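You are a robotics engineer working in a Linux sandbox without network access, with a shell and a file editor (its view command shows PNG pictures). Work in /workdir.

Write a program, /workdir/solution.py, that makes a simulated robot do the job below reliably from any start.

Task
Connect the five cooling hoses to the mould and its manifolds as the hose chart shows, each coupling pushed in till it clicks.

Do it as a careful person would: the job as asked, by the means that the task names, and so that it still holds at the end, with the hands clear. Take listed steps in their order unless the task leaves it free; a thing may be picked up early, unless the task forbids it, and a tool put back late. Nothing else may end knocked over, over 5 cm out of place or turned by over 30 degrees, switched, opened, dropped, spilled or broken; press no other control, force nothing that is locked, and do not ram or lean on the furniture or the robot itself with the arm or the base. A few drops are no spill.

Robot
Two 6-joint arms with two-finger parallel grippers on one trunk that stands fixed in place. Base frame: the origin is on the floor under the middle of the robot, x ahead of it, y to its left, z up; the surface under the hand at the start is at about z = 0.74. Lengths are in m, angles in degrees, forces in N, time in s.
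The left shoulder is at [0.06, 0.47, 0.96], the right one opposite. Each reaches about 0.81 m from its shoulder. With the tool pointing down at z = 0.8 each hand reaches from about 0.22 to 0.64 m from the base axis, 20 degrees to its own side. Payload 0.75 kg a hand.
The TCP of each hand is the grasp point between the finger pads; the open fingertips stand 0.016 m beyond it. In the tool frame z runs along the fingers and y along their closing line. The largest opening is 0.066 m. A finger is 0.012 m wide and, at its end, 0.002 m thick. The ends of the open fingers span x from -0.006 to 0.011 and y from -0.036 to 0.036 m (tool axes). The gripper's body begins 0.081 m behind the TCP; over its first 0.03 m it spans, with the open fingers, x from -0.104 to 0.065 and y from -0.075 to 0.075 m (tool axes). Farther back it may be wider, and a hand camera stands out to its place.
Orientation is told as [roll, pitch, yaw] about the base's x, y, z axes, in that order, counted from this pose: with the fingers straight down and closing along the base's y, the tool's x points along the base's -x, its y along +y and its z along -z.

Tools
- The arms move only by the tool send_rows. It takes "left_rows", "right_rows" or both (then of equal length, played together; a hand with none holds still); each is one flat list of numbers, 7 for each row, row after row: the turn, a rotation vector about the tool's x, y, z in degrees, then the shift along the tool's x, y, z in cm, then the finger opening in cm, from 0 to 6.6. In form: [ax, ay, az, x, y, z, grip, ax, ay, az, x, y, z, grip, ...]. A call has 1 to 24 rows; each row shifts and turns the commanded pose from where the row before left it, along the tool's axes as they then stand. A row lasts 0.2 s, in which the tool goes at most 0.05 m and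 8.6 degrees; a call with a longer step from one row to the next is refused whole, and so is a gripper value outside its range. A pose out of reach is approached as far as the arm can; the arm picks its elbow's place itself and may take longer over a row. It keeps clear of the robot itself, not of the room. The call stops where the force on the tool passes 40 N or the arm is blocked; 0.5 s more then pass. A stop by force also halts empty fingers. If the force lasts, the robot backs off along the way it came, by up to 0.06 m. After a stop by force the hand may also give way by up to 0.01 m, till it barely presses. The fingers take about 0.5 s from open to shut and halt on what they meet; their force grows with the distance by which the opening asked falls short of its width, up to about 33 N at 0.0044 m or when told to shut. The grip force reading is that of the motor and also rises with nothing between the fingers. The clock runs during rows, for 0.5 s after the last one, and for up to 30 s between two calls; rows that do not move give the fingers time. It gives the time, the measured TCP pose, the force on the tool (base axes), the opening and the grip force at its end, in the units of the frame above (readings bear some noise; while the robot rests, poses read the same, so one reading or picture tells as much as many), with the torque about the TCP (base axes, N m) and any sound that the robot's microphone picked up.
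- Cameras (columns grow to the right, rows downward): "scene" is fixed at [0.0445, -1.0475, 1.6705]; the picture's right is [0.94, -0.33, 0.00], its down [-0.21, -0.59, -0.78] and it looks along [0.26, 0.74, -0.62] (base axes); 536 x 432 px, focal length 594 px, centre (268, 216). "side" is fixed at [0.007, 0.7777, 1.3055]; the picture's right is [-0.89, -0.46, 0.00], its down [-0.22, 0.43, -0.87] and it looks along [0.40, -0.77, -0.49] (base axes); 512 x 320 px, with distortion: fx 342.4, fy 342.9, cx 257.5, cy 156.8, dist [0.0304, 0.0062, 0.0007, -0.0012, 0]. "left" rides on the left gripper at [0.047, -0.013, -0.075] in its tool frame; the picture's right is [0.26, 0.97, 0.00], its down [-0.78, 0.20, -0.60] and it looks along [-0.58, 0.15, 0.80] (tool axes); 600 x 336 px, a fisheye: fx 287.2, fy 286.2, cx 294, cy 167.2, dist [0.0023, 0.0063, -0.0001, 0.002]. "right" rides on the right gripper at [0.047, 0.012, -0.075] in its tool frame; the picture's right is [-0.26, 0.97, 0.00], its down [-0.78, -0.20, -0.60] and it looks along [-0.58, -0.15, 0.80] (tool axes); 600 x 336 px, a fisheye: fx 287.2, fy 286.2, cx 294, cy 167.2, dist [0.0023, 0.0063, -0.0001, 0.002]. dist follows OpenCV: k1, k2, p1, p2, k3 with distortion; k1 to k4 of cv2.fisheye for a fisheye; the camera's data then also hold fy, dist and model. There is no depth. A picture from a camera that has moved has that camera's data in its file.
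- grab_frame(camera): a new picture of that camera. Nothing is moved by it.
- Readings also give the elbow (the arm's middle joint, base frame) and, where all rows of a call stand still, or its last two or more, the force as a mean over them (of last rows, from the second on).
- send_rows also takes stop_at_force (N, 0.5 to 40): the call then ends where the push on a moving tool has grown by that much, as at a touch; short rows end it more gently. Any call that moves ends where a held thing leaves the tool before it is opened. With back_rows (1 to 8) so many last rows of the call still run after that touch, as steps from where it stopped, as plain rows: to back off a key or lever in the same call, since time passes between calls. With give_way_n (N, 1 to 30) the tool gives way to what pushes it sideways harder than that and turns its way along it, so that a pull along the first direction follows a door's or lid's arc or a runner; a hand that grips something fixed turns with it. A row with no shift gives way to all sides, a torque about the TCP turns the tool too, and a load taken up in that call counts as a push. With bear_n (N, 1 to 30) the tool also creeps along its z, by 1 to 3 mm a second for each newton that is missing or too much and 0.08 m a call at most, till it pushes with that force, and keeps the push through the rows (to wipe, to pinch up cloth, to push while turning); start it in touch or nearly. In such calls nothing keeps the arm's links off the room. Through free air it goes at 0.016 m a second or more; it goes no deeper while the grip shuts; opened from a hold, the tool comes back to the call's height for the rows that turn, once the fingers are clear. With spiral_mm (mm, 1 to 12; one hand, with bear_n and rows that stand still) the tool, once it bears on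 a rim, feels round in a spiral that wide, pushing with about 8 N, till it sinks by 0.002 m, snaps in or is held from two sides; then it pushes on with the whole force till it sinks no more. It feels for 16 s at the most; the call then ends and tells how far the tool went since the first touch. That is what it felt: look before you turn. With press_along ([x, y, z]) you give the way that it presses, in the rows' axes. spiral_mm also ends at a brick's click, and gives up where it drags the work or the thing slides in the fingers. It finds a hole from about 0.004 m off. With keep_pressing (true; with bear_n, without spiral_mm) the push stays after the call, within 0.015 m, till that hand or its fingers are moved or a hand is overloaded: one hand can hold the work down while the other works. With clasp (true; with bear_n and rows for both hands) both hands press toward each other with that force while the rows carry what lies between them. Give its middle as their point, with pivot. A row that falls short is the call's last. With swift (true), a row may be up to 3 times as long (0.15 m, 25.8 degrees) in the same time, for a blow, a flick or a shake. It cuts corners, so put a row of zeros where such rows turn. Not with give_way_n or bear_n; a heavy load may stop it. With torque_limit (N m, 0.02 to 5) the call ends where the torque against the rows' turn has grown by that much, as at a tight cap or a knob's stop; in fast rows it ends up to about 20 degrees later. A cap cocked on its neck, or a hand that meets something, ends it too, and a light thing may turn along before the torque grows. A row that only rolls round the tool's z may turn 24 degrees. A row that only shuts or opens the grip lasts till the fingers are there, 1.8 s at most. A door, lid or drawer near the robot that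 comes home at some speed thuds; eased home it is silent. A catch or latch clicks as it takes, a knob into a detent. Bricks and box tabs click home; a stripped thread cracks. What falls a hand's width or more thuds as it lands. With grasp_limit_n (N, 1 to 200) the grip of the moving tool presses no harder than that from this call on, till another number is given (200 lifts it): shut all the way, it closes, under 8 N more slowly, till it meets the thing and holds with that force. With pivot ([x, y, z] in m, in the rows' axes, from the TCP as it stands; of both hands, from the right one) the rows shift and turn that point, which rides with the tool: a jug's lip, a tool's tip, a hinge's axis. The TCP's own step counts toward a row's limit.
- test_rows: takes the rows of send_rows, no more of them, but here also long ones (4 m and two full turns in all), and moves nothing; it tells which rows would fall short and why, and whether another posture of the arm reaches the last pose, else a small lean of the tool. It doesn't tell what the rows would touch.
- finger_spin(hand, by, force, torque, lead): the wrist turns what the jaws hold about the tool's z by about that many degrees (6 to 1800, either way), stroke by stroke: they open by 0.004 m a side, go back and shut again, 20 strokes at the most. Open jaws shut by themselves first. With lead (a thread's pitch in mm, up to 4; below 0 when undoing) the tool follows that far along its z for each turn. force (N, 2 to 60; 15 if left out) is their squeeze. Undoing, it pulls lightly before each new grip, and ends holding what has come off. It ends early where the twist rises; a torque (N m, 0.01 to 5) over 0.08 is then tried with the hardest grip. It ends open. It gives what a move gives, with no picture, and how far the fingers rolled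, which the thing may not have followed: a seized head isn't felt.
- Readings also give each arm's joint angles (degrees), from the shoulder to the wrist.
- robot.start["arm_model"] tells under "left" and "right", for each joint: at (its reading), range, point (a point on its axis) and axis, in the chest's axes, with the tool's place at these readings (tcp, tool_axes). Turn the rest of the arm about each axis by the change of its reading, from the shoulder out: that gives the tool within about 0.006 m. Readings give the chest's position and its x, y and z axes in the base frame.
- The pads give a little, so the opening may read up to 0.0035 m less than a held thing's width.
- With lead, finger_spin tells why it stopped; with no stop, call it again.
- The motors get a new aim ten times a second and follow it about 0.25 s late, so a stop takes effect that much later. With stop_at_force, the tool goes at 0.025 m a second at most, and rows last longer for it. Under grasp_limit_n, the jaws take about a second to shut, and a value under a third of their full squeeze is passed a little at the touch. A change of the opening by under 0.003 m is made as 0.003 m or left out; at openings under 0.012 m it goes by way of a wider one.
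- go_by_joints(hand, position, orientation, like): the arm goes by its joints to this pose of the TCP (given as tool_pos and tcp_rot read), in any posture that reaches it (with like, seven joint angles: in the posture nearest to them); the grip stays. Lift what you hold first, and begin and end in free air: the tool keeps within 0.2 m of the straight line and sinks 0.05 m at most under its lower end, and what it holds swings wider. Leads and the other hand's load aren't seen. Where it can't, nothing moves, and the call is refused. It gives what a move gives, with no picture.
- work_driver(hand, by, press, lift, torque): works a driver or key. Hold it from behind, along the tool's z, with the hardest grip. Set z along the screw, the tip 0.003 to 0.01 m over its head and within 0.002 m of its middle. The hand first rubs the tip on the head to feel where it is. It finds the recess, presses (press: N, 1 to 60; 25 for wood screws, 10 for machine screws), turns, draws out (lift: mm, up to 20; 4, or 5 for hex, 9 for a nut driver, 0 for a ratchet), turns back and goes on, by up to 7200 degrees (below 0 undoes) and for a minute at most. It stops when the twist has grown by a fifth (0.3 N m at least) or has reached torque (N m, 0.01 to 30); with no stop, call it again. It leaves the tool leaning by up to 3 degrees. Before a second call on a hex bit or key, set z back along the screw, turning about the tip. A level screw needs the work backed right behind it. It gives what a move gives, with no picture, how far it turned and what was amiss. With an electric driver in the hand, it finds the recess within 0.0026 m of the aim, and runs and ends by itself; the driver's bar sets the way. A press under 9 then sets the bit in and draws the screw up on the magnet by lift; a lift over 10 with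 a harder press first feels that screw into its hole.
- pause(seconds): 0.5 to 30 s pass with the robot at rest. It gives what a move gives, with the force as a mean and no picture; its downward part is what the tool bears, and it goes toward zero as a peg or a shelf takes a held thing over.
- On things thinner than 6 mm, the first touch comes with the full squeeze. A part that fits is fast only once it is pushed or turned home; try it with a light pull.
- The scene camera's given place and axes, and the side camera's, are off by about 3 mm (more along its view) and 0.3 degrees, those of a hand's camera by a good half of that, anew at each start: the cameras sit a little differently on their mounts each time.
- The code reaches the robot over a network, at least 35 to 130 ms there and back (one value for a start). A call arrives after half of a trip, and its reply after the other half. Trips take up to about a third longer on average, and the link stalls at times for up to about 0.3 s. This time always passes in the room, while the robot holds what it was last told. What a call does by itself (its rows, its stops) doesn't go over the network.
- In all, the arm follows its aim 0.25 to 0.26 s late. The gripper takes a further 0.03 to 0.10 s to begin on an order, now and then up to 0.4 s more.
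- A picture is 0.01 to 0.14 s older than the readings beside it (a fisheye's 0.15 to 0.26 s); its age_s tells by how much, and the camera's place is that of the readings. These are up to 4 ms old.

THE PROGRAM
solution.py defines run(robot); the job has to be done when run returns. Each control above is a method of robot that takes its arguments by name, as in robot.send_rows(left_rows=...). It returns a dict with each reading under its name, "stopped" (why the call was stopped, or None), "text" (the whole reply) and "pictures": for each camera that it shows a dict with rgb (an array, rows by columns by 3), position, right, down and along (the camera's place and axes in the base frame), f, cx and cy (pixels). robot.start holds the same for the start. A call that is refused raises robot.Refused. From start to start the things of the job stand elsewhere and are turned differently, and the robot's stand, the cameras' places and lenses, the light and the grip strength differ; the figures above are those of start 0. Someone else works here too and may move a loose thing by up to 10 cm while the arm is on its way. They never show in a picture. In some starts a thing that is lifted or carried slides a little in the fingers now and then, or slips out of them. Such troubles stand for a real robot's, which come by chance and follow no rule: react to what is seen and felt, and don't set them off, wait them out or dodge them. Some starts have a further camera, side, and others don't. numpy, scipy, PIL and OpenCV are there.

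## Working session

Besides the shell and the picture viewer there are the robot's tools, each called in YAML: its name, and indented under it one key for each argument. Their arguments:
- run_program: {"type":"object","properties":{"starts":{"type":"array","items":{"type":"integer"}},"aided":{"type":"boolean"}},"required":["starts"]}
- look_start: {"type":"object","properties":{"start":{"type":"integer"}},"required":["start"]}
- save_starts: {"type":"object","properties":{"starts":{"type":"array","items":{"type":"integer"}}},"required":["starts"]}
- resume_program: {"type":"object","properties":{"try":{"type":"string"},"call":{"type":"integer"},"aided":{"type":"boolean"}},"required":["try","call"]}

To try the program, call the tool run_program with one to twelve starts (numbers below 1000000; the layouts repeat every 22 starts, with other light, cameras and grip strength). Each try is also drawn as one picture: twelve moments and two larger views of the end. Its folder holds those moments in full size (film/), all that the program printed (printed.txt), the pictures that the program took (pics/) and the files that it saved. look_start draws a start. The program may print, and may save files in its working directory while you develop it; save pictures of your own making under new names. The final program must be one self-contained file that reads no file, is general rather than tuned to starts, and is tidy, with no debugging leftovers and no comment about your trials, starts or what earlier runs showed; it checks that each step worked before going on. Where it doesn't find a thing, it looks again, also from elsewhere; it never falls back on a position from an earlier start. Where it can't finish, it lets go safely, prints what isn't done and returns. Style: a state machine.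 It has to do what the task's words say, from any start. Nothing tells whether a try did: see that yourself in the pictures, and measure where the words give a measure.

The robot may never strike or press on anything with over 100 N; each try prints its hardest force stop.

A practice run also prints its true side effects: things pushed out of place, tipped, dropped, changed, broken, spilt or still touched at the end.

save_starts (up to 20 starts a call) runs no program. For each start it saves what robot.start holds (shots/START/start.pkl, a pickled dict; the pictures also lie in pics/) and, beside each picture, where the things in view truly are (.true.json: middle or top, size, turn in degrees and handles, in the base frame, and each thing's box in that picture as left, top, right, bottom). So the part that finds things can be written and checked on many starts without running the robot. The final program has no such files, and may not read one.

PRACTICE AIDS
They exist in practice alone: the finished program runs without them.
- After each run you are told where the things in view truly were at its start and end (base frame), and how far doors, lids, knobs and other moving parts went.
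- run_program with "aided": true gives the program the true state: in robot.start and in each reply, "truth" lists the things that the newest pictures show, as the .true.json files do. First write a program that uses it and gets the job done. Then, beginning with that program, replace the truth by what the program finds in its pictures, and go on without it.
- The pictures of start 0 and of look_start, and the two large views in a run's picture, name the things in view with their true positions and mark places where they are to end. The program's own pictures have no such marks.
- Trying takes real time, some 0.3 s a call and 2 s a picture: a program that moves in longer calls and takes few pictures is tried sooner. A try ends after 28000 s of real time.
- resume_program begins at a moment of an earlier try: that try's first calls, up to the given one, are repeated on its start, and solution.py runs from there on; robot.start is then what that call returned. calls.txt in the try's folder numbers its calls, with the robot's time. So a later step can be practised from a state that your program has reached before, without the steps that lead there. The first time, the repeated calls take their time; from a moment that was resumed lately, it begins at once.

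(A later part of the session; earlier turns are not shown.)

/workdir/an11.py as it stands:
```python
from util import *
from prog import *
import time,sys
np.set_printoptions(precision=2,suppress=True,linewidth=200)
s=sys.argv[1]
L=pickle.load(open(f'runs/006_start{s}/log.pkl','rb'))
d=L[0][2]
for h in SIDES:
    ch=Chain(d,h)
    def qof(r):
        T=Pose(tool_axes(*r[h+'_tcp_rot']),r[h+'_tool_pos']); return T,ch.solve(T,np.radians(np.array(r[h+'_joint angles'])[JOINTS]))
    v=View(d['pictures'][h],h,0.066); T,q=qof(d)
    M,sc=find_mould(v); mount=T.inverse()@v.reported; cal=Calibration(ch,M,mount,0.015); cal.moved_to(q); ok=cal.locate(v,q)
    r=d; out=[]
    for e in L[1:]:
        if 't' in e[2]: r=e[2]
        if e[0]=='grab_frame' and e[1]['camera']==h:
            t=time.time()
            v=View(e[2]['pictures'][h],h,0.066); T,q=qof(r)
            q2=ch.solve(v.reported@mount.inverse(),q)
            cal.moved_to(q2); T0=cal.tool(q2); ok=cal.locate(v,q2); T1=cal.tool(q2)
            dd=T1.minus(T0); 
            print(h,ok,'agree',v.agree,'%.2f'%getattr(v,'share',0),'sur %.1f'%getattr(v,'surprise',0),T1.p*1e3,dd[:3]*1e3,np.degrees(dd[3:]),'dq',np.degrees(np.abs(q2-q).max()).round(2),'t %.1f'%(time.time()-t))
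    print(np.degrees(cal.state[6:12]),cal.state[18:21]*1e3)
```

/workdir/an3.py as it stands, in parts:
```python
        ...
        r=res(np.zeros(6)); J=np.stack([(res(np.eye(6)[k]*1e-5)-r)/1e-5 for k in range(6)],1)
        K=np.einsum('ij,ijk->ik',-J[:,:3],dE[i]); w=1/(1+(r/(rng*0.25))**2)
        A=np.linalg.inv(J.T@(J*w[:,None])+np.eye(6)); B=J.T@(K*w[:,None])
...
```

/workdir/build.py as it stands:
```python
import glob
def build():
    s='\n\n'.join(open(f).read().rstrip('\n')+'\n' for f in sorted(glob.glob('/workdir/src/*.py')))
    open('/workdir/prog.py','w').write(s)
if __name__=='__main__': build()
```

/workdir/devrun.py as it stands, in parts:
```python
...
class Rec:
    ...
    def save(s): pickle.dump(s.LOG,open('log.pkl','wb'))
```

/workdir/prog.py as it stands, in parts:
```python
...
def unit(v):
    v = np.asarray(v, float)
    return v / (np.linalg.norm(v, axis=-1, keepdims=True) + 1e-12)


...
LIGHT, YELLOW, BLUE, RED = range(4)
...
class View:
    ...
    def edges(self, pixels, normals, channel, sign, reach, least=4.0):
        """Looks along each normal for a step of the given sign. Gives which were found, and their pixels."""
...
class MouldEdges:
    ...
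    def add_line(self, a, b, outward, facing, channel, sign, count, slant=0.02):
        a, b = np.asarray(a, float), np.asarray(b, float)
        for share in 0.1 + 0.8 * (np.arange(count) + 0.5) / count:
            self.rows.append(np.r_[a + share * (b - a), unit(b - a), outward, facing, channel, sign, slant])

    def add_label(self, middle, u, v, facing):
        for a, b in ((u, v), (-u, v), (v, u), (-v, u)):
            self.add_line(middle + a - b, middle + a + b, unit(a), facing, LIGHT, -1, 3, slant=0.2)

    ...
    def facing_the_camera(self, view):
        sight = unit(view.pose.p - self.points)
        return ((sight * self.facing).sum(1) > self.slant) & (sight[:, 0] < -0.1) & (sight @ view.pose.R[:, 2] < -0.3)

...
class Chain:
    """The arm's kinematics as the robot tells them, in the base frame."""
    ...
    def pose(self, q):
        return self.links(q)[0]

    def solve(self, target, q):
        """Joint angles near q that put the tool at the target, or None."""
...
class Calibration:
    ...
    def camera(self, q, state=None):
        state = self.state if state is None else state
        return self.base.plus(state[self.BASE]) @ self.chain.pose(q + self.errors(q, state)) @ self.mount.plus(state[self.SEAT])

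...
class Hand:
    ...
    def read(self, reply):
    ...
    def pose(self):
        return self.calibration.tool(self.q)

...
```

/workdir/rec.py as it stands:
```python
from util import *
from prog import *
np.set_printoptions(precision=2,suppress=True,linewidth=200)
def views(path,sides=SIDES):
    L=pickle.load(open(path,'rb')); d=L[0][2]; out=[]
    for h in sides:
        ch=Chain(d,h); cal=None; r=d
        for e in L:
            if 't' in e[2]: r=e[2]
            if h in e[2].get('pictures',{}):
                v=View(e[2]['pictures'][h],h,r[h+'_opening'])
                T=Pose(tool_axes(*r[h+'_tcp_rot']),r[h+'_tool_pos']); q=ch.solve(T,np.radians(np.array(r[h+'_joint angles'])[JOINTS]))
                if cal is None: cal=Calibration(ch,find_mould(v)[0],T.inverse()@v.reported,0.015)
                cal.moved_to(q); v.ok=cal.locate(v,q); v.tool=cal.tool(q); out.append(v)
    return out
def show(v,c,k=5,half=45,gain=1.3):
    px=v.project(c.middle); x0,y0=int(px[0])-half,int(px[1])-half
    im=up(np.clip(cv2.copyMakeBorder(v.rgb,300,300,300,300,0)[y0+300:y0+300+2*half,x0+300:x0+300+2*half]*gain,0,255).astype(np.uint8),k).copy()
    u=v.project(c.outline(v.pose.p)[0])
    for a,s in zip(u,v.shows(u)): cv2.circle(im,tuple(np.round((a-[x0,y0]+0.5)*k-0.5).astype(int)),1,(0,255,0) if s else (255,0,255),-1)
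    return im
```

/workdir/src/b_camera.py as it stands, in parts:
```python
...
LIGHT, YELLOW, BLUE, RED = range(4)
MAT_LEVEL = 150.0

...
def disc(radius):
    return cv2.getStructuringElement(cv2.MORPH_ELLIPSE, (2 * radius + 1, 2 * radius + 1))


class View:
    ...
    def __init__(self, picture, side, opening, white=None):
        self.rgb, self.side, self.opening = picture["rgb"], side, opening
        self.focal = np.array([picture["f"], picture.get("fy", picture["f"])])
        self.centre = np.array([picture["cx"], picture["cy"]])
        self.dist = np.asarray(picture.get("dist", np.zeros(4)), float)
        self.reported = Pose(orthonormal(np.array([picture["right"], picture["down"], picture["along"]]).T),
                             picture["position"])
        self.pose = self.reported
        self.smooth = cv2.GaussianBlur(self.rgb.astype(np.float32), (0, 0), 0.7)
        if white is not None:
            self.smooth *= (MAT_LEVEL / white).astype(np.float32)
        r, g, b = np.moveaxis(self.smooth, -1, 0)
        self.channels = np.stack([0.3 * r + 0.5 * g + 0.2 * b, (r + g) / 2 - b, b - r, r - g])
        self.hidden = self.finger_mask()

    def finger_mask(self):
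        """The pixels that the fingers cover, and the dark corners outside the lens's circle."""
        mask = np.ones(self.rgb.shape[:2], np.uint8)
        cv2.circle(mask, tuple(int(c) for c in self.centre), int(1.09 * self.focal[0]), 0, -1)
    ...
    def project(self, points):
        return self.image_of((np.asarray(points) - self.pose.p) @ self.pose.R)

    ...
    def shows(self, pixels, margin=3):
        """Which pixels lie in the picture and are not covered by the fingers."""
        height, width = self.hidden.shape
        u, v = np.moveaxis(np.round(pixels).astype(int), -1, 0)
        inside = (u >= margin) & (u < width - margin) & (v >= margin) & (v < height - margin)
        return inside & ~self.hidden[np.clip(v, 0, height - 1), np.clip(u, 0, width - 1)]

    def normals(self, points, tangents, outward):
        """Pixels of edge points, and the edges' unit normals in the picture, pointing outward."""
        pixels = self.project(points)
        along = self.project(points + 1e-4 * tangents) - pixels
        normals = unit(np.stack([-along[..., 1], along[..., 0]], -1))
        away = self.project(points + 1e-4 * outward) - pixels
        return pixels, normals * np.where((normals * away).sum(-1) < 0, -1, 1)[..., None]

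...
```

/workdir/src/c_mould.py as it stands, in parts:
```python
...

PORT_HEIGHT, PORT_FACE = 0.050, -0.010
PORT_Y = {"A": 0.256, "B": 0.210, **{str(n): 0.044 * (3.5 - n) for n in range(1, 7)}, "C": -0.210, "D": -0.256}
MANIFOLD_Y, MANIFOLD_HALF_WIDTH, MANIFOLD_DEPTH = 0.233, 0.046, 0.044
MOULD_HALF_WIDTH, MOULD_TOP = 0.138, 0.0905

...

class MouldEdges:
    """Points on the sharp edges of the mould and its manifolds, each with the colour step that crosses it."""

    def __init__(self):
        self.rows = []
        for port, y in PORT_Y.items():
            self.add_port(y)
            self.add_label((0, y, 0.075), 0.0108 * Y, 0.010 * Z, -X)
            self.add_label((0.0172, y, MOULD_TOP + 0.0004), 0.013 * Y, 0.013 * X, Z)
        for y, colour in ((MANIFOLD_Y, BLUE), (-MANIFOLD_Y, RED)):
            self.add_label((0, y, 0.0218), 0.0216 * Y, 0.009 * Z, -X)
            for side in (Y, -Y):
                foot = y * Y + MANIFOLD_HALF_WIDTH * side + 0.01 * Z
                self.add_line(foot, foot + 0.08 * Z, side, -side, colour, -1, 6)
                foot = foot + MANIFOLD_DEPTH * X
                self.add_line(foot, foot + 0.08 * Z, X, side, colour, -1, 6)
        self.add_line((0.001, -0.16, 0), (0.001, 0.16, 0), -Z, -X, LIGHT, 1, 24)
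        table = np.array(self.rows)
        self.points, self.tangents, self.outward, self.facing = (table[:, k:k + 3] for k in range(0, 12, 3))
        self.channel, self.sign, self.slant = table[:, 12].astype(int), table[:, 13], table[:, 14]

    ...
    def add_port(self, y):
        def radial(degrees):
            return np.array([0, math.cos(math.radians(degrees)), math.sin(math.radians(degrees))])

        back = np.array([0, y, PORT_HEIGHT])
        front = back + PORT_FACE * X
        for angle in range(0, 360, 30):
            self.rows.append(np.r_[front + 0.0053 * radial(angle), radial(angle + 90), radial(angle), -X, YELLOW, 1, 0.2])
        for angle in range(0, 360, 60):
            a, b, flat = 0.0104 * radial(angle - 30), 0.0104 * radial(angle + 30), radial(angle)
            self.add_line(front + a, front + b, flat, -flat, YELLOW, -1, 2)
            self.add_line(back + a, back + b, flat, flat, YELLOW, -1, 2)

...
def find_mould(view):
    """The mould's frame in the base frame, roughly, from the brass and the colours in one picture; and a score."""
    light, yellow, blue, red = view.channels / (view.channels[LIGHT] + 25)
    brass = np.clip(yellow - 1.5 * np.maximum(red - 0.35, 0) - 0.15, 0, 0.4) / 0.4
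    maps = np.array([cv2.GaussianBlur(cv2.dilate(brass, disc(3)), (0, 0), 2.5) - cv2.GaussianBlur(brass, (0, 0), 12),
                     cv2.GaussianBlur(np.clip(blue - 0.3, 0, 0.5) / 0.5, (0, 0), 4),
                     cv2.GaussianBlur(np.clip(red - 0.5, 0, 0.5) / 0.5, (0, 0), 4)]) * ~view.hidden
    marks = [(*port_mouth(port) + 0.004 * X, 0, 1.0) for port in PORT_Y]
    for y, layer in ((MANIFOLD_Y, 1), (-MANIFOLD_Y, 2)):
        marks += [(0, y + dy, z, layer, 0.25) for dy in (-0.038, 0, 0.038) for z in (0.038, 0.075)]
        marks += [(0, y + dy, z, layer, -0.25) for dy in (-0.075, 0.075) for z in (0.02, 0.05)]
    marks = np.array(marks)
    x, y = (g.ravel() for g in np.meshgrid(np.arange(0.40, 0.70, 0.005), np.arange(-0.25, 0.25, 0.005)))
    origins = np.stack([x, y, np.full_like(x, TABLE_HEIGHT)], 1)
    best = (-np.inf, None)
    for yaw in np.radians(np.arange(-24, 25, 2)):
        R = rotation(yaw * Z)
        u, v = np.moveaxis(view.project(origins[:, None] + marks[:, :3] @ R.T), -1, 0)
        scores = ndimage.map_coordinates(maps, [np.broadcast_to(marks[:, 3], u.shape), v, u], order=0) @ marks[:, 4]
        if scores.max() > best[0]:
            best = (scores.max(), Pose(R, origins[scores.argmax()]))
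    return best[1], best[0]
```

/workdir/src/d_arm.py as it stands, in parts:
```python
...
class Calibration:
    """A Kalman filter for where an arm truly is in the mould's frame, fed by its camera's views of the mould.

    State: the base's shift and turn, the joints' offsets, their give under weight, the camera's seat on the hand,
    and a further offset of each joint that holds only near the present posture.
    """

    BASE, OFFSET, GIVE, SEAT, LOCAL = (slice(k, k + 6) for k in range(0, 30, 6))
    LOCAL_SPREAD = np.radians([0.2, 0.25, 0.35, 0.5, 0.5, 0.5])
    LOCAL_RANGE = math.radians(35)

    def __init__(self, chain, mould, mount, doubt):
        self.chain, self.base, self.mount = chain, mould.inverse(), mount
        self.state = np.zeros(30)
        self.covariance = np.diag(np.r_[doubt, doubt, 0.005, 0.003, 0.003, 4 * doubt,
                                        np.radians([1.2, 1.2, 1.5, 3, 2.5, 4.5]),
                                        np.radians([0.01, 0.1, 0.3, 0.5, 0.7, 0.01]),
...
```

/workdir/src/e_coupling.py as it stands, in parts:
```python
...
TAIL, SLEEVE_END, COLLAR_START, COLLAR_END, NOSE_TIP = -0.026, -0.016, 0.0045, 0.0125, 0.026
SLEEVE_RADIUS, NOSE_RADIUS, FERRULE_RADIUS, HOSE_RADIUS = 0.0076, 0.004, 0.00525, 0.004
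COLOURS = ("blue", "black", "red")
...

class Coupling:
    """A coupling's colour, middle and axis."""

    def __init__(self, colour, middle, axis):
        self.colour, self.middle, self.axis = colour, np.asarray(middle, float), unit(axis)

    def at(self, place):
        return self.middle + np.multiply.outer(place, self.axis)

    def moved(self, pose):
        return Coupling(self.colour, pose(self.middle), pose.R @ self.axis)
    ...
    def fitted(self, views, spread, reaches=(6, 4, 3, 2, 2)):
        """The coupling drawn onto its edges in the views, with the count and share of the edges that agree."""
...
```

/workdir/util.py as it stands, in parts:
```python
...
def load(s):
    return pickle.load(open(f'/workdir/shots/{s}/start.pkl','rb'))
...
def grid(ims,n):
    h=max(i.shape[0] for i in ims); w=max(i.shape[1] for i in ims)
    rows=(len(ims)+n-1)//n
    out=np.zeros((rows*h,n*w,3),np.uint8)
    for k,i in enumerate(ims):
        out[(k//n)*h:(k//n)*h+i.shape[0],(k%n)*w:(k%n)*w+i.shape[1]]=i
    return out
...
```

View /workdir/tmp/a.png

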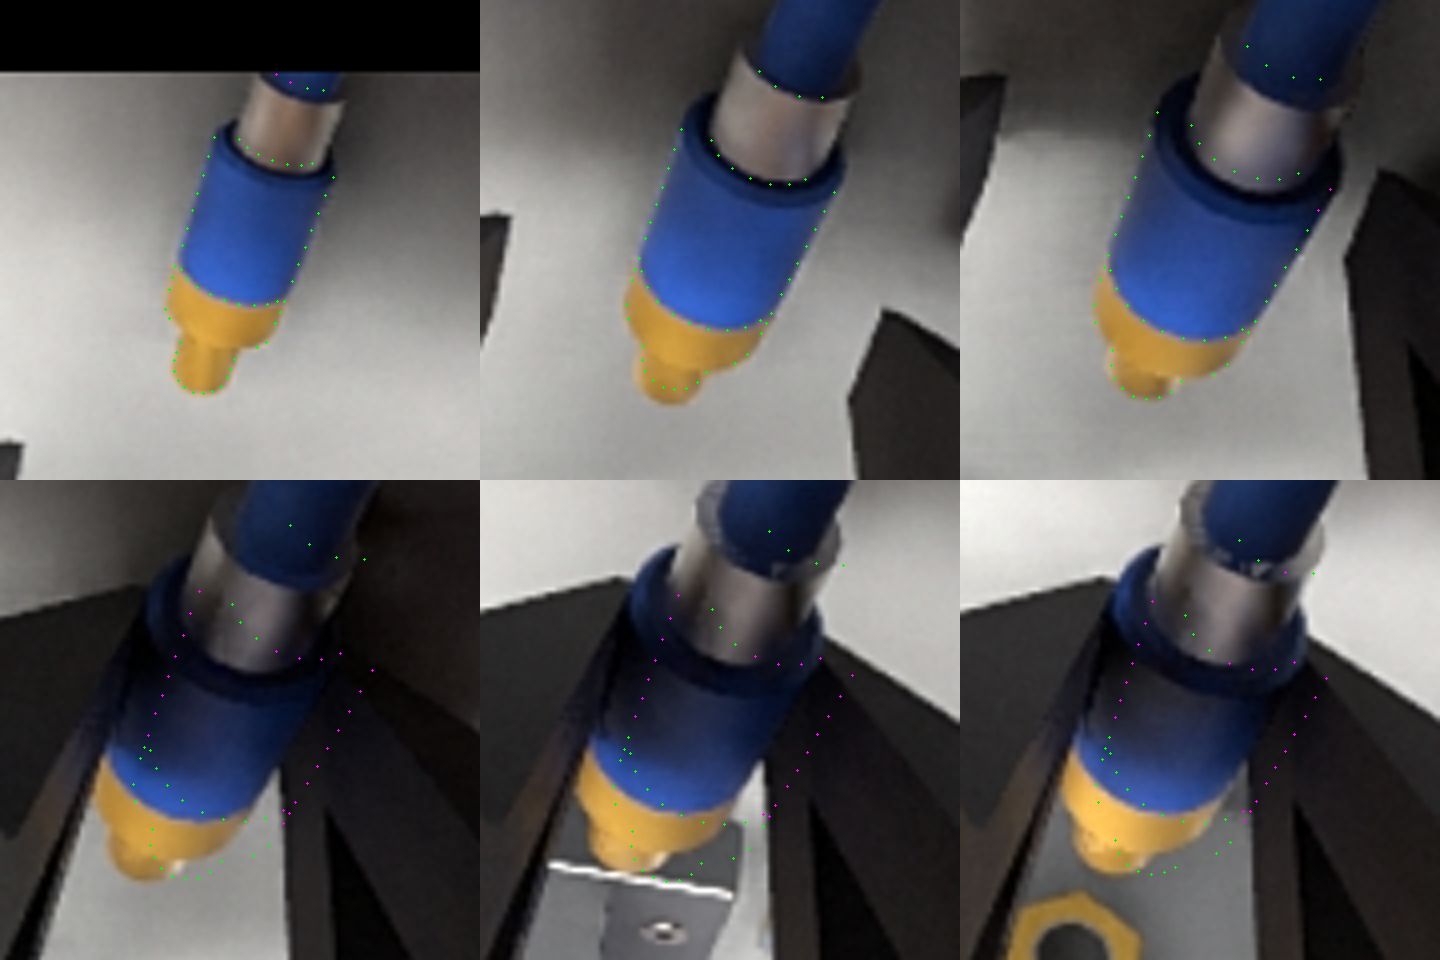

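```bash
cd /workdir; python - <<'EOF'
p='/workdir/src/b_camera.py'; s=open(p).read()
s=s.replace('''        self.hidden = self.finger_mask()
''','''        self.hidden = self.finger_mask()
        _, yellow, blue, red = self.channels / (self.channels[LIGHT] + 15)
        self.shades = {"brass": np.clip((yellow - 1.5 * np.maximum(red - 0.4, 0) - 0.15) / 0.3, 0, 1),
                       "blue": np.clip((blue - 0.25) / 0.4, 0, 1), "red": np.clip((red - 0.55) / 0.4, 0, 1)}
''')
s=s.replace('''    def normals(self''','''    def on_level(self, pixels, height):
        """Where the pixels' rays meet a level plane."""
        rays = self.rays(pixels)
        return self.pose.p + rays * ((height - self.pose.p[2]) / np.minimum(rays[..., 2], -1e-3))[..., None]

    def sample(self, layer, pixels):
        return ndimage.map_coordinates(layer, [pixels[..., 1], pixels[..., 0]], order=1, mode="nearest")

    def normals(self''')
open(p,'w').write(s)
p='/workdir/src/c_mould.py'; s=open(p).read()
i=s.index('    light, yellow, blue, red = view.channels'); j=s.index('    marks = [(*port_mouth')
s=s[:i]+'''    brass = view.shades["brass"]
    maps = np.array([cv2.GaussianBlur(cv2.dilate(brass, disc(3)), (0, 0), 2.5) - cv2.GaussianBlur(brass, (0, 0), 12),
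                     *(cv2.GaussianBlur(view.shades[colour], (0, 0), 4) for colour in ("blue", "red"))]) * ~view.hidden
'''+s[j:]
s=s.replace('''class MouldEdges:''','''def mat_colour(view):
    """The colour that the grey mat before the mould has in this camera."""
    x, y = np.meshgrid(np.arange(-0.16, -0.03, 0.005), np.arange(-0.4, 0.4, 0.005))
    pixels = view.project(np.stack([x, y, 0 * x], -1).reshape(-1, 3))
    u, v = np.round(pixels[view.shows(pixels)]).astype(int).T
    colours = view.rgb[v, u].astype(float)
    return np.median(colours[colours.min(1) > np.percentile(colours.min(1), 40)], 0)


class MouldEdges:''')
open(p,'w').write(s)
EOF
cat >> src/e_coupling.py <<'EOF'


def likeness(view, middles, axes):
    """How much the picture looks like a coupling of each colour at each of many poses (0 to 1), and the share in sight."""
    sight = view.pose.p - middles
    front = unit(sight - (sight * axes).sum(1)[:, None] * axes)
    flank = np.cross(axes, front)

    def patch(places, radius, across):
        points = np.array([middles + place * axes + aside * flank + math.sqrt(max(radius ** 2 - aside ** 2, 0)) * front
                           for place in places for aside in across])
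        pixels = view.project(points)
        shown = view.shows(pixels, 1)
        return lambda layer, unseen: np.where(shown, view.sample(layer, pixels), unseen).mean(0), shown.mean(0)

    collar, collar_shown = patch((0.0068, 0.0102), SLEEVE_RADIUS, (-0.0058, 0, 0.0058))
    nose, nose_shown = patch((0.016, 0.020, 0.0235), NOSE_RADIUS, (-0.002, 0.002))
    around, _ = patch((0.023, 0.028), 0, (-0.0075, 0.0075))
    ahead, _ = patch((0.034,), 0, (0,))
    sleeve, sleeve_shown = patch((-0.0135, -0.008, -0.003, 0.002), SLEEVE_RADIUS, (-0.0055, 0, 0.0055))
    ferrule, _ = patch((-0.0215,), FERRULE_RADIUS, (-0.002, 0.002))
    beside, _ = patch((-0.010, 0.0), 0, (-0.0112, 0.0112))
    brass, blue, red = (view.shades[name] for name in ("brass", "blue", "red"))
    coloured = np.maximum(np.maximum(blue, red), brass)
    shared = 0.3 * collar(brass, 0.6) + 0.15 * nose(brass, 0.6) - 0.2 * around(brass, 0.1) - 0.05 * ahead(brass, 0.1) + \
        0.1 * (1 - ferrule(coloured, 0.3))
    lit = collar(view.smooth[..., 0], np.nan_to_num(MAT_LEVEL)) + 10
    black = np.clip((0.62 - sleeve(view.channels[LIGHT], 0.3 * MAT_LEVEL) / lit) / 0.25, 0, 1) * (1 - sleeve(coloured, 0.3))
    scores = [shared + 0.45 * sleeve(blue, 0.6) - 0.1 * beside(blue, 0.1), shared + 0.42 * black,
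              shared + 0.45 * sleeve(red, 0.6) - 0.1 * beside(red, 0.1)]
    return np.array(scores), (collar_shown + nose_shown + 2 * sleeve_shown) / 4


def lying_couplings(view):
    """The couplings that the view shows lying on the table."""
    brass = cv2.morphologyEx(((view.shades["brass"] > 0.5) & ~view.hidden).astype(np.uint8), cv2.MORPH_OPEN, disc(1))
    count, labels, stats, centres = cv2.connectedComponentsWithStats(brass)
    yaw, place, aside = (g.ravel() for g in np.meshgrid(np.radians(np.arange(0, 360, 9)), np.arange(0.006, 0.021, 0.0028), (-0.002, 0, 0.002)))
    axes = np.stack([np.cos(yaw), np.sin(yaw), 0 * yaw], 1)
    offsets = place[:, None] * axes + aside[:, None] * np.cross(Z, axes)
    found = []
    for label in range(1, count):
        spot = view.on_level(centres[label], SLEEVE_RADIUS)
        distance = np.linalg.norm(spot - view.pose.p)
        area = stats[label, cv2.CC_STAT_AREA] * (distance / view.focal[0]) ** 2
        if distance > 0.45 or area < 50e-6 or behind_mould(view.pose.p, spot):
            continue
        pixels = np.argwhere(labels == label)[:, ::-1].astype(np.float32)
        parts = int(min(area / 330e-6 + 1, 4))
        cv2.setRNGSeed(0)
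        for seed in cv2.kmeans(pixels, parts, None, (cv2.TERM_CRITERIA_MAX_ITER, 10, 0), 2, cv2.KMEANS_PP_CENTERS)[2]:
            middles = view.on_level(seed, SLEEVE_RADIUS) - offsets
            scores, shown = likeness(view, middles, axes)
            colour, best = np.unravel_index(scores.argmax(), scores.shape)
            if scores[colour, best] < 0.6 or shown[best] < 0.6:
                continue
            reach = max(3.0, 0.0025 * view.focal[0] / distance)
            fit = Coupling(COLOURS[colour], middles[best], axes[best]).fitted([view], LYING, (reach, reach, 3, 2, 2))
            fit.score, fit.distance = float(likeness(view, fit.middle[None], fit.axis[None])[0][colour, 0]), distance
            if fit.score > 0.6 and fit.agree >= 14:
                found.append(fit)
    return distinct(sorted(found, key=lambda c: -c.score - c.share), 0.011)


def distinct(couplings, apart):
    kept = []
    for coupling in couplings:
        if all(np.linalg.norm(coupling.at(0.008) - other.at(0.008)) > apart for other in kept):
            kept.append(coupling)
    return kept
EOF
python - <<'EOF'
p='/workdir/src/e_coupling.py'; s=open(p).read()
s=s.replace('np.nan_to_num(MAT_LEVEL)','MAT_LEVEL')
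s=s.replace('''

class Coupling:''','''LYING = np.diag([0.004, 0.004, 0.0015, 0.12, 0.12, 0.04]) ** 2


class Coupling:''',1)
open(p,'w').write(s)
p='/workdir/src/c_mould.py'; s=open(p).read()
s=s.replace('''def mat_colour''','''def behind_mould(eye, point):
    """Whether the line of sight to the point meets the mould, a manifold or the ports."""
    line = eye + np.linspace(0, 1, 80)[:, None] * (point - eye)
    wide, high = np.abs(line[:, 1]) < MANIFOLD_Y + MANIFOLD_HALF_WIDTH, line[:, 2]
    return bool(np.any(wide & (high < MOULD_TOP) & (line[:, 0] > np.where(np.abs(high - PORT_HEIGHT) < 0.011, PORT_FACE, 0))))


def mat_colour''')
open(p,'w').write(s)
p='/workdir/rec.py'; s=open(p).read()
s=s.replace("ch=Chain(d,h); cal=None; r=d","ch=Chain(d,h); cal=None; r=d; white=None")
s=s.replace("h,r[h+'_opening'])","h,r[h+'_opening'],white)")
s=s.replace("out.append(v)","out.append(v)\n                if white is None: white=mat_colour(v)")
open(p,'w').write(s)
EOF
python build.py; cat > an17.py <<'EOF'
from rec import *
import time
ALL={}
for s in (0,1,4):
    V=views(f'/workdir/runs/006_start{s}/log.pkl'); G=[]; t=time.time()
    for k,v in enumerate(V):
        if k==0 or V[k-1].side!=v.side: continue
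        for c in lying_couplings(v):
            c.view=v
            for g in G:
                if np.linalg.norm(g[0].middle-c.middle)<0.012: g.append(c); break
            else: G.append([c])
    print(s,len(V),time.time()-t)
    for g in sorted(G,key=lambda g:-g[0].middle[1]):
        M=np.array([np.r_[c.middle*1e3,np.degrees(np.arctan2(c.axis[1],c.axis[0])),c.score,c.share] for c in g])
        print(len(g),set(c.colour for c in g),M.mean(0),M.std(0),M[:,4].min().round(2))
    ALL[s]=G
EOF
python an17.py
```

```text
0 92 5.352663516998291
15 {'black', 'blue'} [ -3.96 415.82   7.4  -41.09   0.88   0.63] [0.79 2.37 0.23 4.48 0.07 0.07] 0.74
1 {'blue'} [-69.17 326.34   7.63 -35.96   0.88   0.74] [0. 0. 0. 0. 0. 0.] 0.88
32 {'blue'} [-68.6  318.49   7.31 -37.64   0.95   0.64] [0.78 2.85 0.35 2.92 0.05 0.07] 0.8
48 {'blue'} [-92.79 143.45   7.29  -6.39   0.94   0.66] [0.69 2.54 0.49 2.48 0.07 0.08] 0.77
49 {'black'} [-117.39   54.07    7.45   -2.42    0.94    0.67] [0.95 3.28 0.59 2.78 0.03 0.09] 0.81
51 {'blue'} [-102.85   24.41    7.41   -4.87    0.94    0.62] [0.67 2.14 0.46 1.56 0.05 0.08] 0.77
45 {'black'} [-127.09  -57.04    7.72   -2.52    0.93    0.67] [0.81 1.78 0.67 1.36 0.04 0.06] 0.81
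54 {'red'} [ -94.54 -124.58    7.56   -7.28    0.95    0.62] [0.91 1.7  0.46 1.32 0.04 0.08] 0.83
32 {'red'} [-109.87 -241.53    7.49   -7.46    0.94    0.61] [0.98 1.98 0.47 0.92 0.04 0.07] 0.83
16 {'red'} [ -57.85 -341.57    7.2     8.18    0.89    0.67] [1.03 2.34 0.14 0.94 0.02 0.07] 0.85
8 {'red'} [ -42.96 -456.1     7.86    3.56    0.86    0.67] [1.57 1.67 0.64 5.06 0.05 0.05] 0.8
1 92 4.55957555770874
30 {'blue'} [-147.29  281.4     7.32  -28.91    0.95    0.7 ] [0.79 2.57 0.55 2.53 0.06 0.06] 0.75
17 {'blue'} [-51.5  233.36   6.97   1.7    0.91   0.64] [0.83 1.49 0.42 0.92 0.06 0.06] 0.78
35 {'blue'} [-172.34  182.98    7.88  -19.73    0.96    0.66] [1.18 2.54 0.6  2.83 0.06 0.09] 0.79
39 {'blue'} [-51.54 116.67   7.15  -2.32   0.93   0.6 ] [0.62 1.52 0.35 1.01 0.05 0.05] 0.77
47 {'black'} [-61.73  62.12   7.41 -24.88   0.94   0.64] [0.59 1.77 0.33 2.75 0.05 0.09] 0.8
15 {'red'} [-183.45  -11.81    7.34   21.52    0.9     0.59] [0.9  2.56 0.26 4.01 0.07 0.11] 0.77
39 {'black'} [-110.46  -45.61    7.4   -25.26    0.93    0.65] [0.59 1.89 0.54 1.57 0.04 0.07] 0.82
24 {'red'} [-153.34 -120.16    7.6    21.13    0.92    0.59] [0.65 1.7  0.53 1.44 0.06 0.1 ] 0.79
13 {'red'} [  -6.04 -358.08    7.18  -35.51    0.86    0.56] [0.98 1.13 0.25 1.13 0.08 0.06] 0.73
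21 {'red'} [ -73.45 -455.93    7.56  -36.38    0.82    0.56] [0.79 2.18 0.34 1.25 0.08 0.07] 0.66
4 92 5.4721338748931885
23 {'blue'} [-87.58 410.84   7.44  15.08   0.92   0.68] [0.7  2.07 0.4  1.14 0.05 0.07] 0.8
23 {'blue'} [-57.71 295.68   7.32  15.05   0.9    0.63] [0.83 1.61 0.25 0.88 0.07 0.06] 0.75
1 {'blue'} [-118.51  136.04    7.13   12.69    0.94    0.66] [0. 0. 0. 0. 0. 0.] 0.94
43 {'black', 'blue'} [-118.31  127.25    7.27   13.2     0.94    0.63] [0.82 2.61 0.54 1.22 0.06 0.08] 0.73
49 {'blue'} [-90.8   12.66   7.3   13.73   0.93   0.62] [0.8  2.31 0.46 1.49 0.06 0.08] 0.77
53 {'black'} [-101.74  -42.94    7.45    9.83    0.93    0.68] [0.96 2.32 0.62 2.3  0.04 0.11] 0.82
41 {'red'} [-127.24  -97.78    7.59  -18.47    0.92    0.59] [0.71 2.19 0.54 1.6  0.05 0.09] 0.78
40 {'black'} [ -83.42 -156.35    7.15    7.96    0.93    0.64] [0.78 2.09 0.54 1.41 0.04 0.08] 0.83
35 {'red'} [-139.32 -208.69    7.66  -14.91    0.95    0.55] [1.04 2.69 0.6  1.82 0.05 0.08] 0.82
36 {'red'} [ -76.22 -326.31    7.35  -21.58    0.89    0.57] [0.97 2.5  0.35 1.05 0.06 0.06] 0.81
18 {'red'} [-119.13 -435.76    7.31  -21.58    0.91    0.6 ] [0.82 3.39 0.41 1.22 0.07 0.08] 0.76
```

```bash
cd /workdir; cat > bundle.py <<'EOF'
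from rec import *
import prog, json, sys
from scipy.optimize import least_squares
from scipy.sparse import lil_matrix
P0=dict(pitch=.044,my=.233,mp=.023,pz=.050,pf=-.010,hexr=.0104,bore=.0053,lz=.075,lw=.0108,lh=.010,tx=.0172,top=.0909,mtop=.0909,tw=.013,th=.013,iz=.0218,iw=.0216,ih=.009,mhw=.046,md=.044,px=.001,mx=0.,
        rs=.0076,rc=.0076,rn=.004,cs=.0045,ce=.0125,se=-.016,tail=-.026,tip=.026,rf=.00525,rh=.004,tr=.004)
if len(sys.argv)>1: P0.update(json.load(open(sys.argv[1])))
def mould(p):
    m=MouldEdges.__new__(MouldEdges); m.rows=[]
    ys=[p['my']+p['mp'],p['my']-p['mp']]+[p['pitch']*(3.5-n) for n in range(1,7)]+[-p['my']+p['mp'],-p['my']-p['mp']]
    rad=lambda a:np.array([0,np.cos(np.radians(a)),np.sin(np.radians(a))])
    for y in ys:
        man=abs(y)>0.15; x=p['mx']*man
        back=np.array([x,y,p['pz']]); front=back+p['pf']*X
        for a in range(0,360,30): m.rows.append(np.r_[front+p['bore']*rad(a),rad(a+90),rad(a),-X,YELLOW,1,.2])
        for a in range(0,360,60):
            A,B,f=p['hexr']*rad(a-30),p['hexr']*rad(a+30),rad(a)
            m.add_line(front+A,front+B,f,-f,YELLOW,-1,2); m.add_line(back+A,back+B,f,f,YELLOW,-1,2)
        m.add_label((x,y,p['lz']),p['lw']*Y,p['lh']*Z,-X); m.add_label((x+p['tx'],y,p['mtop' if man else 'top']),p['tw']*Y,p['th']*X,Z)
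    for y,c in ((p['my'],BLUE),(-p['my'],RED)):
        m.add_label((p['mx'],y,p['iz']),p['iw']*Y,p['ih']*Z,-X)
        for s in (Y,-Y):
            foot=y*Y+p['mhw']*s+0.01*Z+p['mx']*X; m.add_line(foot,foot+.08*Z,s,-s,c,-1,6); foot=foot+p['md']*X; m.add_line(foot,foot+.08*Z,X,s,c,-1,6)
    m.add_line((p['px'],-.16,0),(p['px'],.16,0),-Z,-X,LIGHT,1,24)
    t=np.array(m.rows); m.points,m.tangents,m.outward,m.facing=(t[:,k:k+3] for k in range(0,12,3)); m.channel,m.sign,m.slant=t[:,12].astype(int),t[:,13],t[:,14]
    return m
names=list(P0)[:22]
M=mould(P0); prog.MOULD=M
dM=np.stack([(mould({**P0,n:P0[n]+1e-4}).points-M.points)/1e-4 for n in names],-1)
# normal equations with the view poses eliminated
starts=(0,1,4); NP=len(names)+3*len(starts)+3; H=np.zeros((NP,NP)); g=np.zeros(NP); res=[]
for si,s in enumerate(starts):
    V=views(f'/workdir/runs/006_start{s}/log.pkl')
    tr={}
    import glob
    for f in glob.glob(f'shots/{s}/pics/*.true.json'):
        for t in json.load(open(f))['things']:
            if 'coupling' in t['name']: tr[tuple(t['centre'])]=t
    T=np.array(list(tr)); det=[[] if k==0 or V[k-1].side!=v.side else lying_couplings(v) for k,v in enumerate(V)]
    allc=np.array([c.middle for d in det for c in d])
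    best=min(((np.minimum(np.linalg.norm(allc[:,None,:2]-(T[None,:,:2]-[0.532,y]),axis=2).min(1),.02).sum(),y) for y in np.arange(-.1,.15,.002)))[1]
    T=T-[0.532,best,0.74]; T[:,2]=0.008; print(s,best)
    for v,d in zip(V,det):
        if not v.ok or not d: continue
        px,n=v.normals(M.points,M.tangents,M.outward); use=np.flatnonzero(M.facing_the_camera(v)&v.shows(px))
        f,sp=v.edges(px[use],n[use],M.channel[use],M.sign[use],2.5); use=use[f]; sp=sp[f]; n=n[use]; pts=M.points[use]
        A=[];B=[];r=[];w=[]
        def jac(pts,n):
            px=v.project(pts); s=np.stack([((v.project(pts+1e-5*e)-px)*n).sum(1)/1e-5 for e in np.eye(3)],1)
            return s,-np.c_[s,np.cross(pts-v.pose.p,s)]
        s_,a=jac(pts,n); miss=((v.project(pts)-sp)*n).sum(1)
        b=np.zeros((len(pts),NP)); b[:,:len(names)]=np.einsum('ij,ijk->ik',s_,dM[use])
        def intr(px,n): return np.c_[((px-v.centre)*n).sum(1),n[:,0]*(1 if v.side=='left' else -1),n[:,1]]
        b[:,-3:]=intr(sp,n)
        A.append(a);B.append(b);r.append(miss);w.append(1/(1+(miss/0.6)**2)**2/0.5**2)
        for c in d:
            k=np.linalg.norm(T-c.middle,axis=1).argmin()
            if np.linalg.norm(T[k]-c.middle)>0.015 or c.share<.5: continue
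            p=np.array([T[k]]*2); n=np.eye(2); s_,a=jac(p,n); b=np.zeros((2,NP)); o=len(names)+3*si
            b[:,o]=s_[:,0]; b[:,o+1]=s_[:,1]; b[:,o+2]=s_@np.cross(Z,T[k]); b[:,-3:]=intr(v.project(p),n)
            A.append(a);B.append(b);r.append(v.project(T[k])-v.project(c.middle));w.append([1/0.7**2]*2)
        A,B,r,w=(np.concatenate(x) for x in (A,B,r,w))
        Haa=A.T@(A*w[:,None])+np.diag([1/.02**2]*3+[1/.1**2]*3); Hab=A.T@(B*w[:,None]); K=np.linalg.solve(Haa,Hab)
        H+=B.T@(B*w[:,None])-Hab.T@K; g+=B.T@(w*r)-K.T@(A.T@(w*r))
pr=np.r_[[1/.003**2]*len(names),[1/.05**2]*(3*len(starts)),1e12,1e6,1e6]
C=np.linalg.inv(H+np.diag(pr)); dx=-C@g
for n,d,s in zip(names,dx,np.sqrt(np.diag(C))): print('%s %.2f (%+.2f, %.2f)'%(n,(P0[n]+d)*1e3,d*1e3,s*1e3),end='; '); P0[n]+=d
print('\n',dx[len(names):]*1e3); json.dump(P0,open('tmp/P.json','w'))
EOF
python bundle.py; python bundle.py tmp/P.json >/dev/null;  python bundle.py tmp/P.json
```

```text
0 8.326672684688674e-17
1 0.05000000000000013
4 0.048000000000000126
pitch 45.01 (+1.01, 0.01); my 238.41 (+5.41, 0.04); mp 23.51 (+0.51, 0.01); pz 49.73 (-0.27, 0.05); pf -10.26 (-0.26, 0.02); hexr 10.65 (+0.25, 0.01); bore 5.39 (+0.09, 0.01); lz 75.33 (+0.33, 0.05); lw 11.09 (+0.29, 0.01); lh 10.17 (+0.17, 0.01); tx 17.50 (+0.30, 0.05); top 91.79 (+0.89, 0.06); mtop 91.73 (+0.83, 0.06); tw 13.27 (+0.27, 0.01); th 13.46 (+0.46, 0.03); iz 21.08 (-0.72, 0.07); iw 22.14 (+0.54, 0.02); ih 9.26 (+0.26, 0.02); mhw 47.07 (+1.07, 0.03); md 44.94 (+0.94, 0.10); px -0.00 (-1.00, 0.09); mx -0.04 (-0.04, 0.03); 
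 [-3.09  0.09  0.35 -3.11  0.27  0.67 -3.13 -1.86  0.18  0.   -0.    0.03]
0 8.326672684688674e-17
1 0.05000000000000013
4 0.05000000000000013
pitch 45.03 (+0.00, 0.01); my 238.55 (+0.02, 0.04); mp 23.50 (-0.01, 0.01); pz 49.76 (+0.02, 0.05); pf -10.30 (-0.02, 0.02); hexr 10.66 (+0.00, 0.01); bore 5.37 (-0.01, 0.01); lz 75.40 (+0.03, 0.05); lw 11.11 (+0.00, 0.01); lh 10.15 (-0.00, 0.01); tx 17.51 (+0.00, 0.05); top 91.91 (+0.04, 0.05); mtop 91.85 (+0.04, 0.06); tw 13.26 (-0.00, 0.01); th 13.50 (+0.01, 0.03); iz 21.17 (+0.04, 0.06); iw 22.16 (+0.00, 0.02); ih 9.29 (+0.00, 0.02); mhw 47.08 (-0.01, 0.03); md 44.91 (-0.02, 0.10); px 0.15 (+0.05, 0.08); mx -0.07 (-0.01, 0.03); 
 [-3.3   0.11  0.42 -3.27  0.27  0.74 -3.28  0.1   0.07  0.   -0.01  0.04]
```

```bash
cd /workdir; python - <<'EOF'
p='/workdir/src/c_mould.py'; s=open(p).read()
for a,b in [('0.050, -0.010\n','0.050, -0.0102\n'),('"A": 0.256, "B": 0.210, **{str(n): 0.044 *','"A": 0.262, "B": 0.215, **{str(n): 0.045 *'),('"C": -0.210, "D": -0.256','"C": -0.215, "D": -0.262'),
 ('0.233, 0.046, 0.044','0.2385, 0.047, 0.045'),('0.138, 0.0905','0.141, 0.092'),('(0, y, 0.075), 0.0108 * Y, 0.010 * Z','(0, y, 0.0756), 0.0111 * Y, 0.0102 * Z'),
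 ('(0.0172, y, MOULD_TOP + 0.0004), 0.013 * Y, 0.013 * X','(0.0175, y, MOULD_TOP), 0.0133 * Y, 0.0135 * X'),('(0, y, 0.0218), 0.0216 * Y, 0.009 * Z','(0, y, 0.0214), 0.0222 * Y, 0.0093 * Z'),
 ('(0.001, -0.16, 0), (0.001, 0.16, 0)','(0, -0.165, 0), (0, 0.165, 0)'),('0.0053 * radial','0.00537 * radial'),('0.0104 * radial','0.01066 * radial')]:
    assert a in s,a; s=s.replace(a,b)
open(p,'w').write(s)
p='/workdir/src/e_coupling.py'; s=open(p).read()
s=s.replace('0.0076, 0.004, 0.00525, 0.004','0.008, 0.004, 0.0055, 0.004')
open(p,'w').write(s)
EOF
python build.py; python an17.py | cut -c1-130;  python an11.py 0 | awk 'NR%4==0' | cut -c1-130
```

```text
0 92 5.223642110824585
15 {'blue', 'black'} [ -5.95 422.92   7.7  -39.55   0.88   0.65] [0.53 0.73 0.27 4.19 0.07 0.07] 0.73
33 {'blue'} [-71.72 323.33   7.66 -36.66   0.95   0.63] [0.64 1.14 0.36 2.69 0.05 0.09] 0.8
48 {'blue'} [-96.07 145.29   7.38  -5.64   0.94   0.61] [0.5  0.91 0.49 2.54 0.06 0.09] 0.78
48 {'black'} [-120.73   54.73    7.07   -2.11    0.94    0.63] [1.07 2.14 0.65 2.88 0.04 0.11] 0.76
51 {'blue'} [-106.23   25.06    7.47   -5.18    0.95    0.57] [0.51 0.98 0.51 1.76 0.05 0.12] 0.78
44 {'black'} [-130.77  -57.69    7.19   -3.06    0.94    0.63] [0.71 0.85 0.62 1.28 0.03 0.08] 0.85
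54 {'red'} [ -97.67 -126.58    7.24   -7.83    0.95    0.55] [0.67 0.78 0.52 1.17 0.04 0.08] 0.83
32 {'red'} [-113.56 -245.97    7.36   -8.08    0.95    0.6 ] [0.43 0.93 0.44 1.11 0.04 0.06] 0.83
16 {'red'} [ -60.79 -347.97    7.56    8.75    0.89    0.65] [0.46 0.93 0.27 1.09 0.03 0.05] 0.85
8 {'red'} [ -45.6  -465.46    7.92    5.56    0.87    0.65] [1.35 1.61 0.59 4.64 0.06 0.04] 0.81
1 92 4.041313171386719
30 {'blue'} [-151.26  285.73    7.59  -28.42    0.96    0.65] [0.47 1.55 0.34 2.39 0.06 0.06] 0.75
17 {'blue'} [-54.44 238.26   7.45   2.     0.92   0.59] [0.73 0.51 0.46 1.05 0.05 0.09] 0.78
35 {'blue'} [-176.14  185.61    7.85  -19.53    0.96    0.65] [0.54 1.46 0.53 2.59 0.06 0.06] 0.8
38 {'blue'} [-54.24 118.8    7.28  -2.1    0.94   0.57] [0.41 0.7  0.37 1.36 0.04 0.06] 0.86
47 {'black'} [-64.09  63.34   7.17 -24.74   0.94   0.63] [0.68 0.69 0.59 2.55 0.05 0.08] 0.78
14 {'red'} [-187.46  -12.96    7.76   21.62    0.91    0.6 ] [0.84 1.37 0.32 3.82 0.06 0.1 ] 0.79
39 {'black'} [-114.03  -46.62    7.33  -25.16    0.93    0.6 ] [0.52 0.71 0.73 1.12 0.04 0.08] 0.82
24 {'red'} [-157.26 -122.45    7.76   20.49    0.92    0.58] [0.42 0.86 0.47 1.65 0.06 0.1 ] 0.8
13 {'red'} [  -7.5  -365.93    7.62  -35.58    0.87    0.5 ] [0.54 0.45 0.17 0.85 0.07 0.1 ] 0.74
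21 {'red'} [ -76.11 -464.3     7.77  -35.76    0.82    0.52] [0.64 0.88 0.24 0.86 0.08 0.04] 0.68
4 92 5.267985820770264
23 {'blue'} [-91.23 417.86   7.84  15.31   0.92   0.65] [0.59 0.7  0.32 1.36 0.05 0.09] 0.81
21 {'blue'} [-60.52 301.45   7.45  15.05   0.92   0.61] [0.59 0.72 0.23 0.8  0.06 0.06] 0.8
44 {'blue', 'black'} [-121.89  129.42    7.24   13.14    0.95    0.6 ] [0.61 1.31 0.66 1.9  0.06 0.08] 0.73
50 {'blue'} [-94.01  12.29   7.44  13.59   0.93   0.57] [0.54 0.9  0.53 1.61 0.06 0.09] 0.78
51 {'black'} [-105.17  -43.99    7.35    9.63    0.94    0.61] [0.63 0.8  0.73 2.06 0.04 0.09] 0.83
41 {'red'} [-130.86 -100.      7.51  -18.46    0.93    0.54] [0.57 0.85 0.44 1.33 0.05 0.08] 0.77
43 {'black'} [ -86.86 -159.01    7.2     6.75    0.94    0.56] [0.84 0.87 0.56 2.67 0.03 0.09] 0.84
35 {'red'} [-143.37 -212.43    7.63  -15.44    0.94    0.51] [0.57 0.97 0.36 1.72 0.05 0.1 ] 0.79
36 {'red'} [ -79.77 -332.21    7.64  -21.55    0.89    0.53] [0.53 0.92 0.31 1.67 0.06 0.09] 0.77
18 {'red'} [-123.87 -443.72    7.76  -22.01    0.91    0.53] [0.36 1.16 0.32 1.47 0.07 0.06] 0.76
left True agree 284 0.71 sur 0.5 [-252.75  315.43  108.7 ] [ 0.55 -0.93 -0.39] [-0.01 -0.1  -0.11] dq 0.23 t 0.1
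left True agree 218 0.79 sur 0.2 [-238.71  -30.88  127.14] [-0.26 -0.52  0.4 ] [-0.14  0.09 -0.04] dq 0.06 t 0.0
left True agree 235 0.87 sur 0.2 [-197.16  -35.94  142.78] [ 0.32 -0.3  -0.42] [-0.11  0.03  0.11] dq 0.29 t 0.1
left True agree 74 0.79 sur 0.2 [-146.24  218.75   57.24] [-0.55 -0.32 -0.38] [ 0.01  0.05 -0.11] dq 0.15 t 0.0
left True agree 83 0.76 sur 0.1 [-102.4   131.63   77.47] [-0.43 -0.18 -0.13] [-0.05  0.05 -0.04] dq 0.09 t 0.0
left True agree 97 0.84 sur 0.5 [-128.89  289.43   91.09] [-0.34  0.24 -0.18] [0.09 0.   0.  ] dq 0.1 t 0.0
left True agree 125 0.86 sur 0.0 [-127.59   97.58   77.55] [-0.25  0.1  -0.15] [0.03 0.03 0.02] dq 0.11 t 0.0
left True agree 95 0.77 sur 0.1 [-99.22 111.25  86.11] [-0.15 -0.16 -0.02] [-0.03  0.   -0.05] dq 0.2 t 0.0
left True agree 104 0.83 sur 0.1 [-119.99   85.27   62.87] [ 0.13 -0.09 -0.03] [-0.04 -0.02  0.01] dq 0.21 t 0.0
left True agree 151 0.81 sur 0.2 [-141.32   26.11   85.99] [-0.26  0.31 -0.4 ] [0.07 0.08 0.04] dq 0.1 t 0.0
left True agree 149 0.84 sur 0.1 [-128.74   53.84   85.5 ] [ 0.1   0.15 -0.22] [0.01 0.01 0.02] dq 0.14 t 0.0
right True agree 247 0.79 sur 0.5 [-139.35  -88.35  226.56] [-1.93  0.58 -0.58] [0.22 0.15 0.06] dq 0.13 t 0.0
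right True agree 211 0.88 sur 0.5 [-194.9  -221.65  119.06] [-1.02  0.22 -0.42] [0.03 0.15 0.22] dq 0.05 t 0.0
right True agree 274 0.82 sur 0.1 [-198.63 -319.    180.17] [0.34 0.13 0.61] [ 0.05 -0.04  0.  ] dq 0.14 t 0.0
right True agree 114 0.77 sur 0.1 [-91.7  -26.88  74.36] [-0.2   0.37 -0.29] [ 0.07  0.02 -0.04] dq 0.14 t 0.0
right True agree 138 0.84 sur 0.6 [-103.33    3.87   87.02] [-1.14 -0.28 -0.76] [-0.02  0.27 -0.09] dq 0.07 t 0.0
right True agree 123 0.79 sur 0.3 [-154.97   37.14   91.54] [-0.17  0.62  0.96] [ 0.2   0.07 -0.11] dq 0.15 t 0.0
right True agree 144 0.82 sur 0.1 [-93.85 -70.71  87.31] [-0.48 -0.29 -0.23] [-0.    0.13 -0.1 ] dq 0.06 t 0.1
right True agree 182 0.84 sur 0.4 [-121.34  -14.3    76.86] [0.28 0.36 0.21] [ 0.16 -0.02  0.08] dq 0.08 t 0.1
right True agree 86 0.83 sur 0.0 [-128.6  -113.39   75.14] [-0.11  0.07 -0.04] [ 0.01  0.02 -0.  ] dq 0.11 t 0.1
right True agree 138 0.84 sur 0.2 [-169.12 -108.69   56.43] [0.07 0.36 0.35] [ 0.02 -0.04  0.07] dq 0.08 t 0.1
right True agree 123 0.81 sur 0.2 [-174.94  -85.68   52.06] [0.11 0.23 0.34] [ 0.04 -0.02 -0.03] dq 0.18 t 0.1
[-0.4  -0.15  0.11  1.32 -1.06 -3.85] [-0.54 -0.45 -0.39]
```

```bash
cd /workdir; sed -i 's/LOCAL_SPREAD = np.radians(\[0.2, 0.25, 0.35, 0.5, 0.5, 0.5\])/LOCAL_SPREAD = np.radians([0.08, 0.1, 0.15, 0.25, 0.25, 0.25])/' src/d_arm.py; python build.py
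python - <<'EOF'
import sys; sys.path.insert(0,'/workdir')
from rec import *
V=views('/workdir/runs/006_start0/log.pkl')
out=[]
for k,v in enumerate(V):
    if k==0 or V[k-1].side!=v.side: continue
    for c in lying_couplings(v):
        s=unit(v.pose.p-c.middle); out.append((c.distance+0.15*abs(s@c.axis),k,c,v))
out.sort(key=lambda x:x[0]); ims=[]
for col in COLOURS:
  for d,k,c,v in [o for o in out if o[2].colour==col][:2]:
    # orthographic-like unwrap on the plane through the axis
    s=v.pose.p-c.middle; fr=unit(s-(s@c.axis)*c.axis); fl=np.cross(c.axis,fr)
    a,b=np.meshgrid(np.arange(-35,35,0.1),np.arange(-12,12,0.1))
    px=v.project(c.middle+a[...,None]*1e-3*c.axis+b[...,None]*1e-3*fl).astype(np.float32)
    im=cv2.remap(v.rgb,px[...,0],px[...,1],cv2.INTER_CUBIC)
    for t in range(-30,31,5): cv2.line(im,(350+t*10,0),(350+t*10,12),(0,255,0)); cv2.putText(im,str(t),(340+t*10,24),0,.4,(0,200,0))
    for t in (-8,-4,0,4,8): cv2.line(im,(0,120+t*10),(30,120+t*10),(0,255,0)); cv2.line(im,(640,120+t*10),(700,120+t*10),(0,255,0))
    ims.append(im); print(col,c.distance,np.degrees(np.arcsin(unit(s)@c.axis)))
save('a',grid(ims,2))
EOF
```

```text
blue 0.1918795171376597 -1.0292040411077312
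blue 0.16935177121002773 -13.634501682148708
black 0.14379224076680958 -10.458222102369717
black 0.164814717816337 -5.907566727793036
red 0.1355907984449589 -11.372181813016228
red 0.15928438143165422 -9.26758294567288
```

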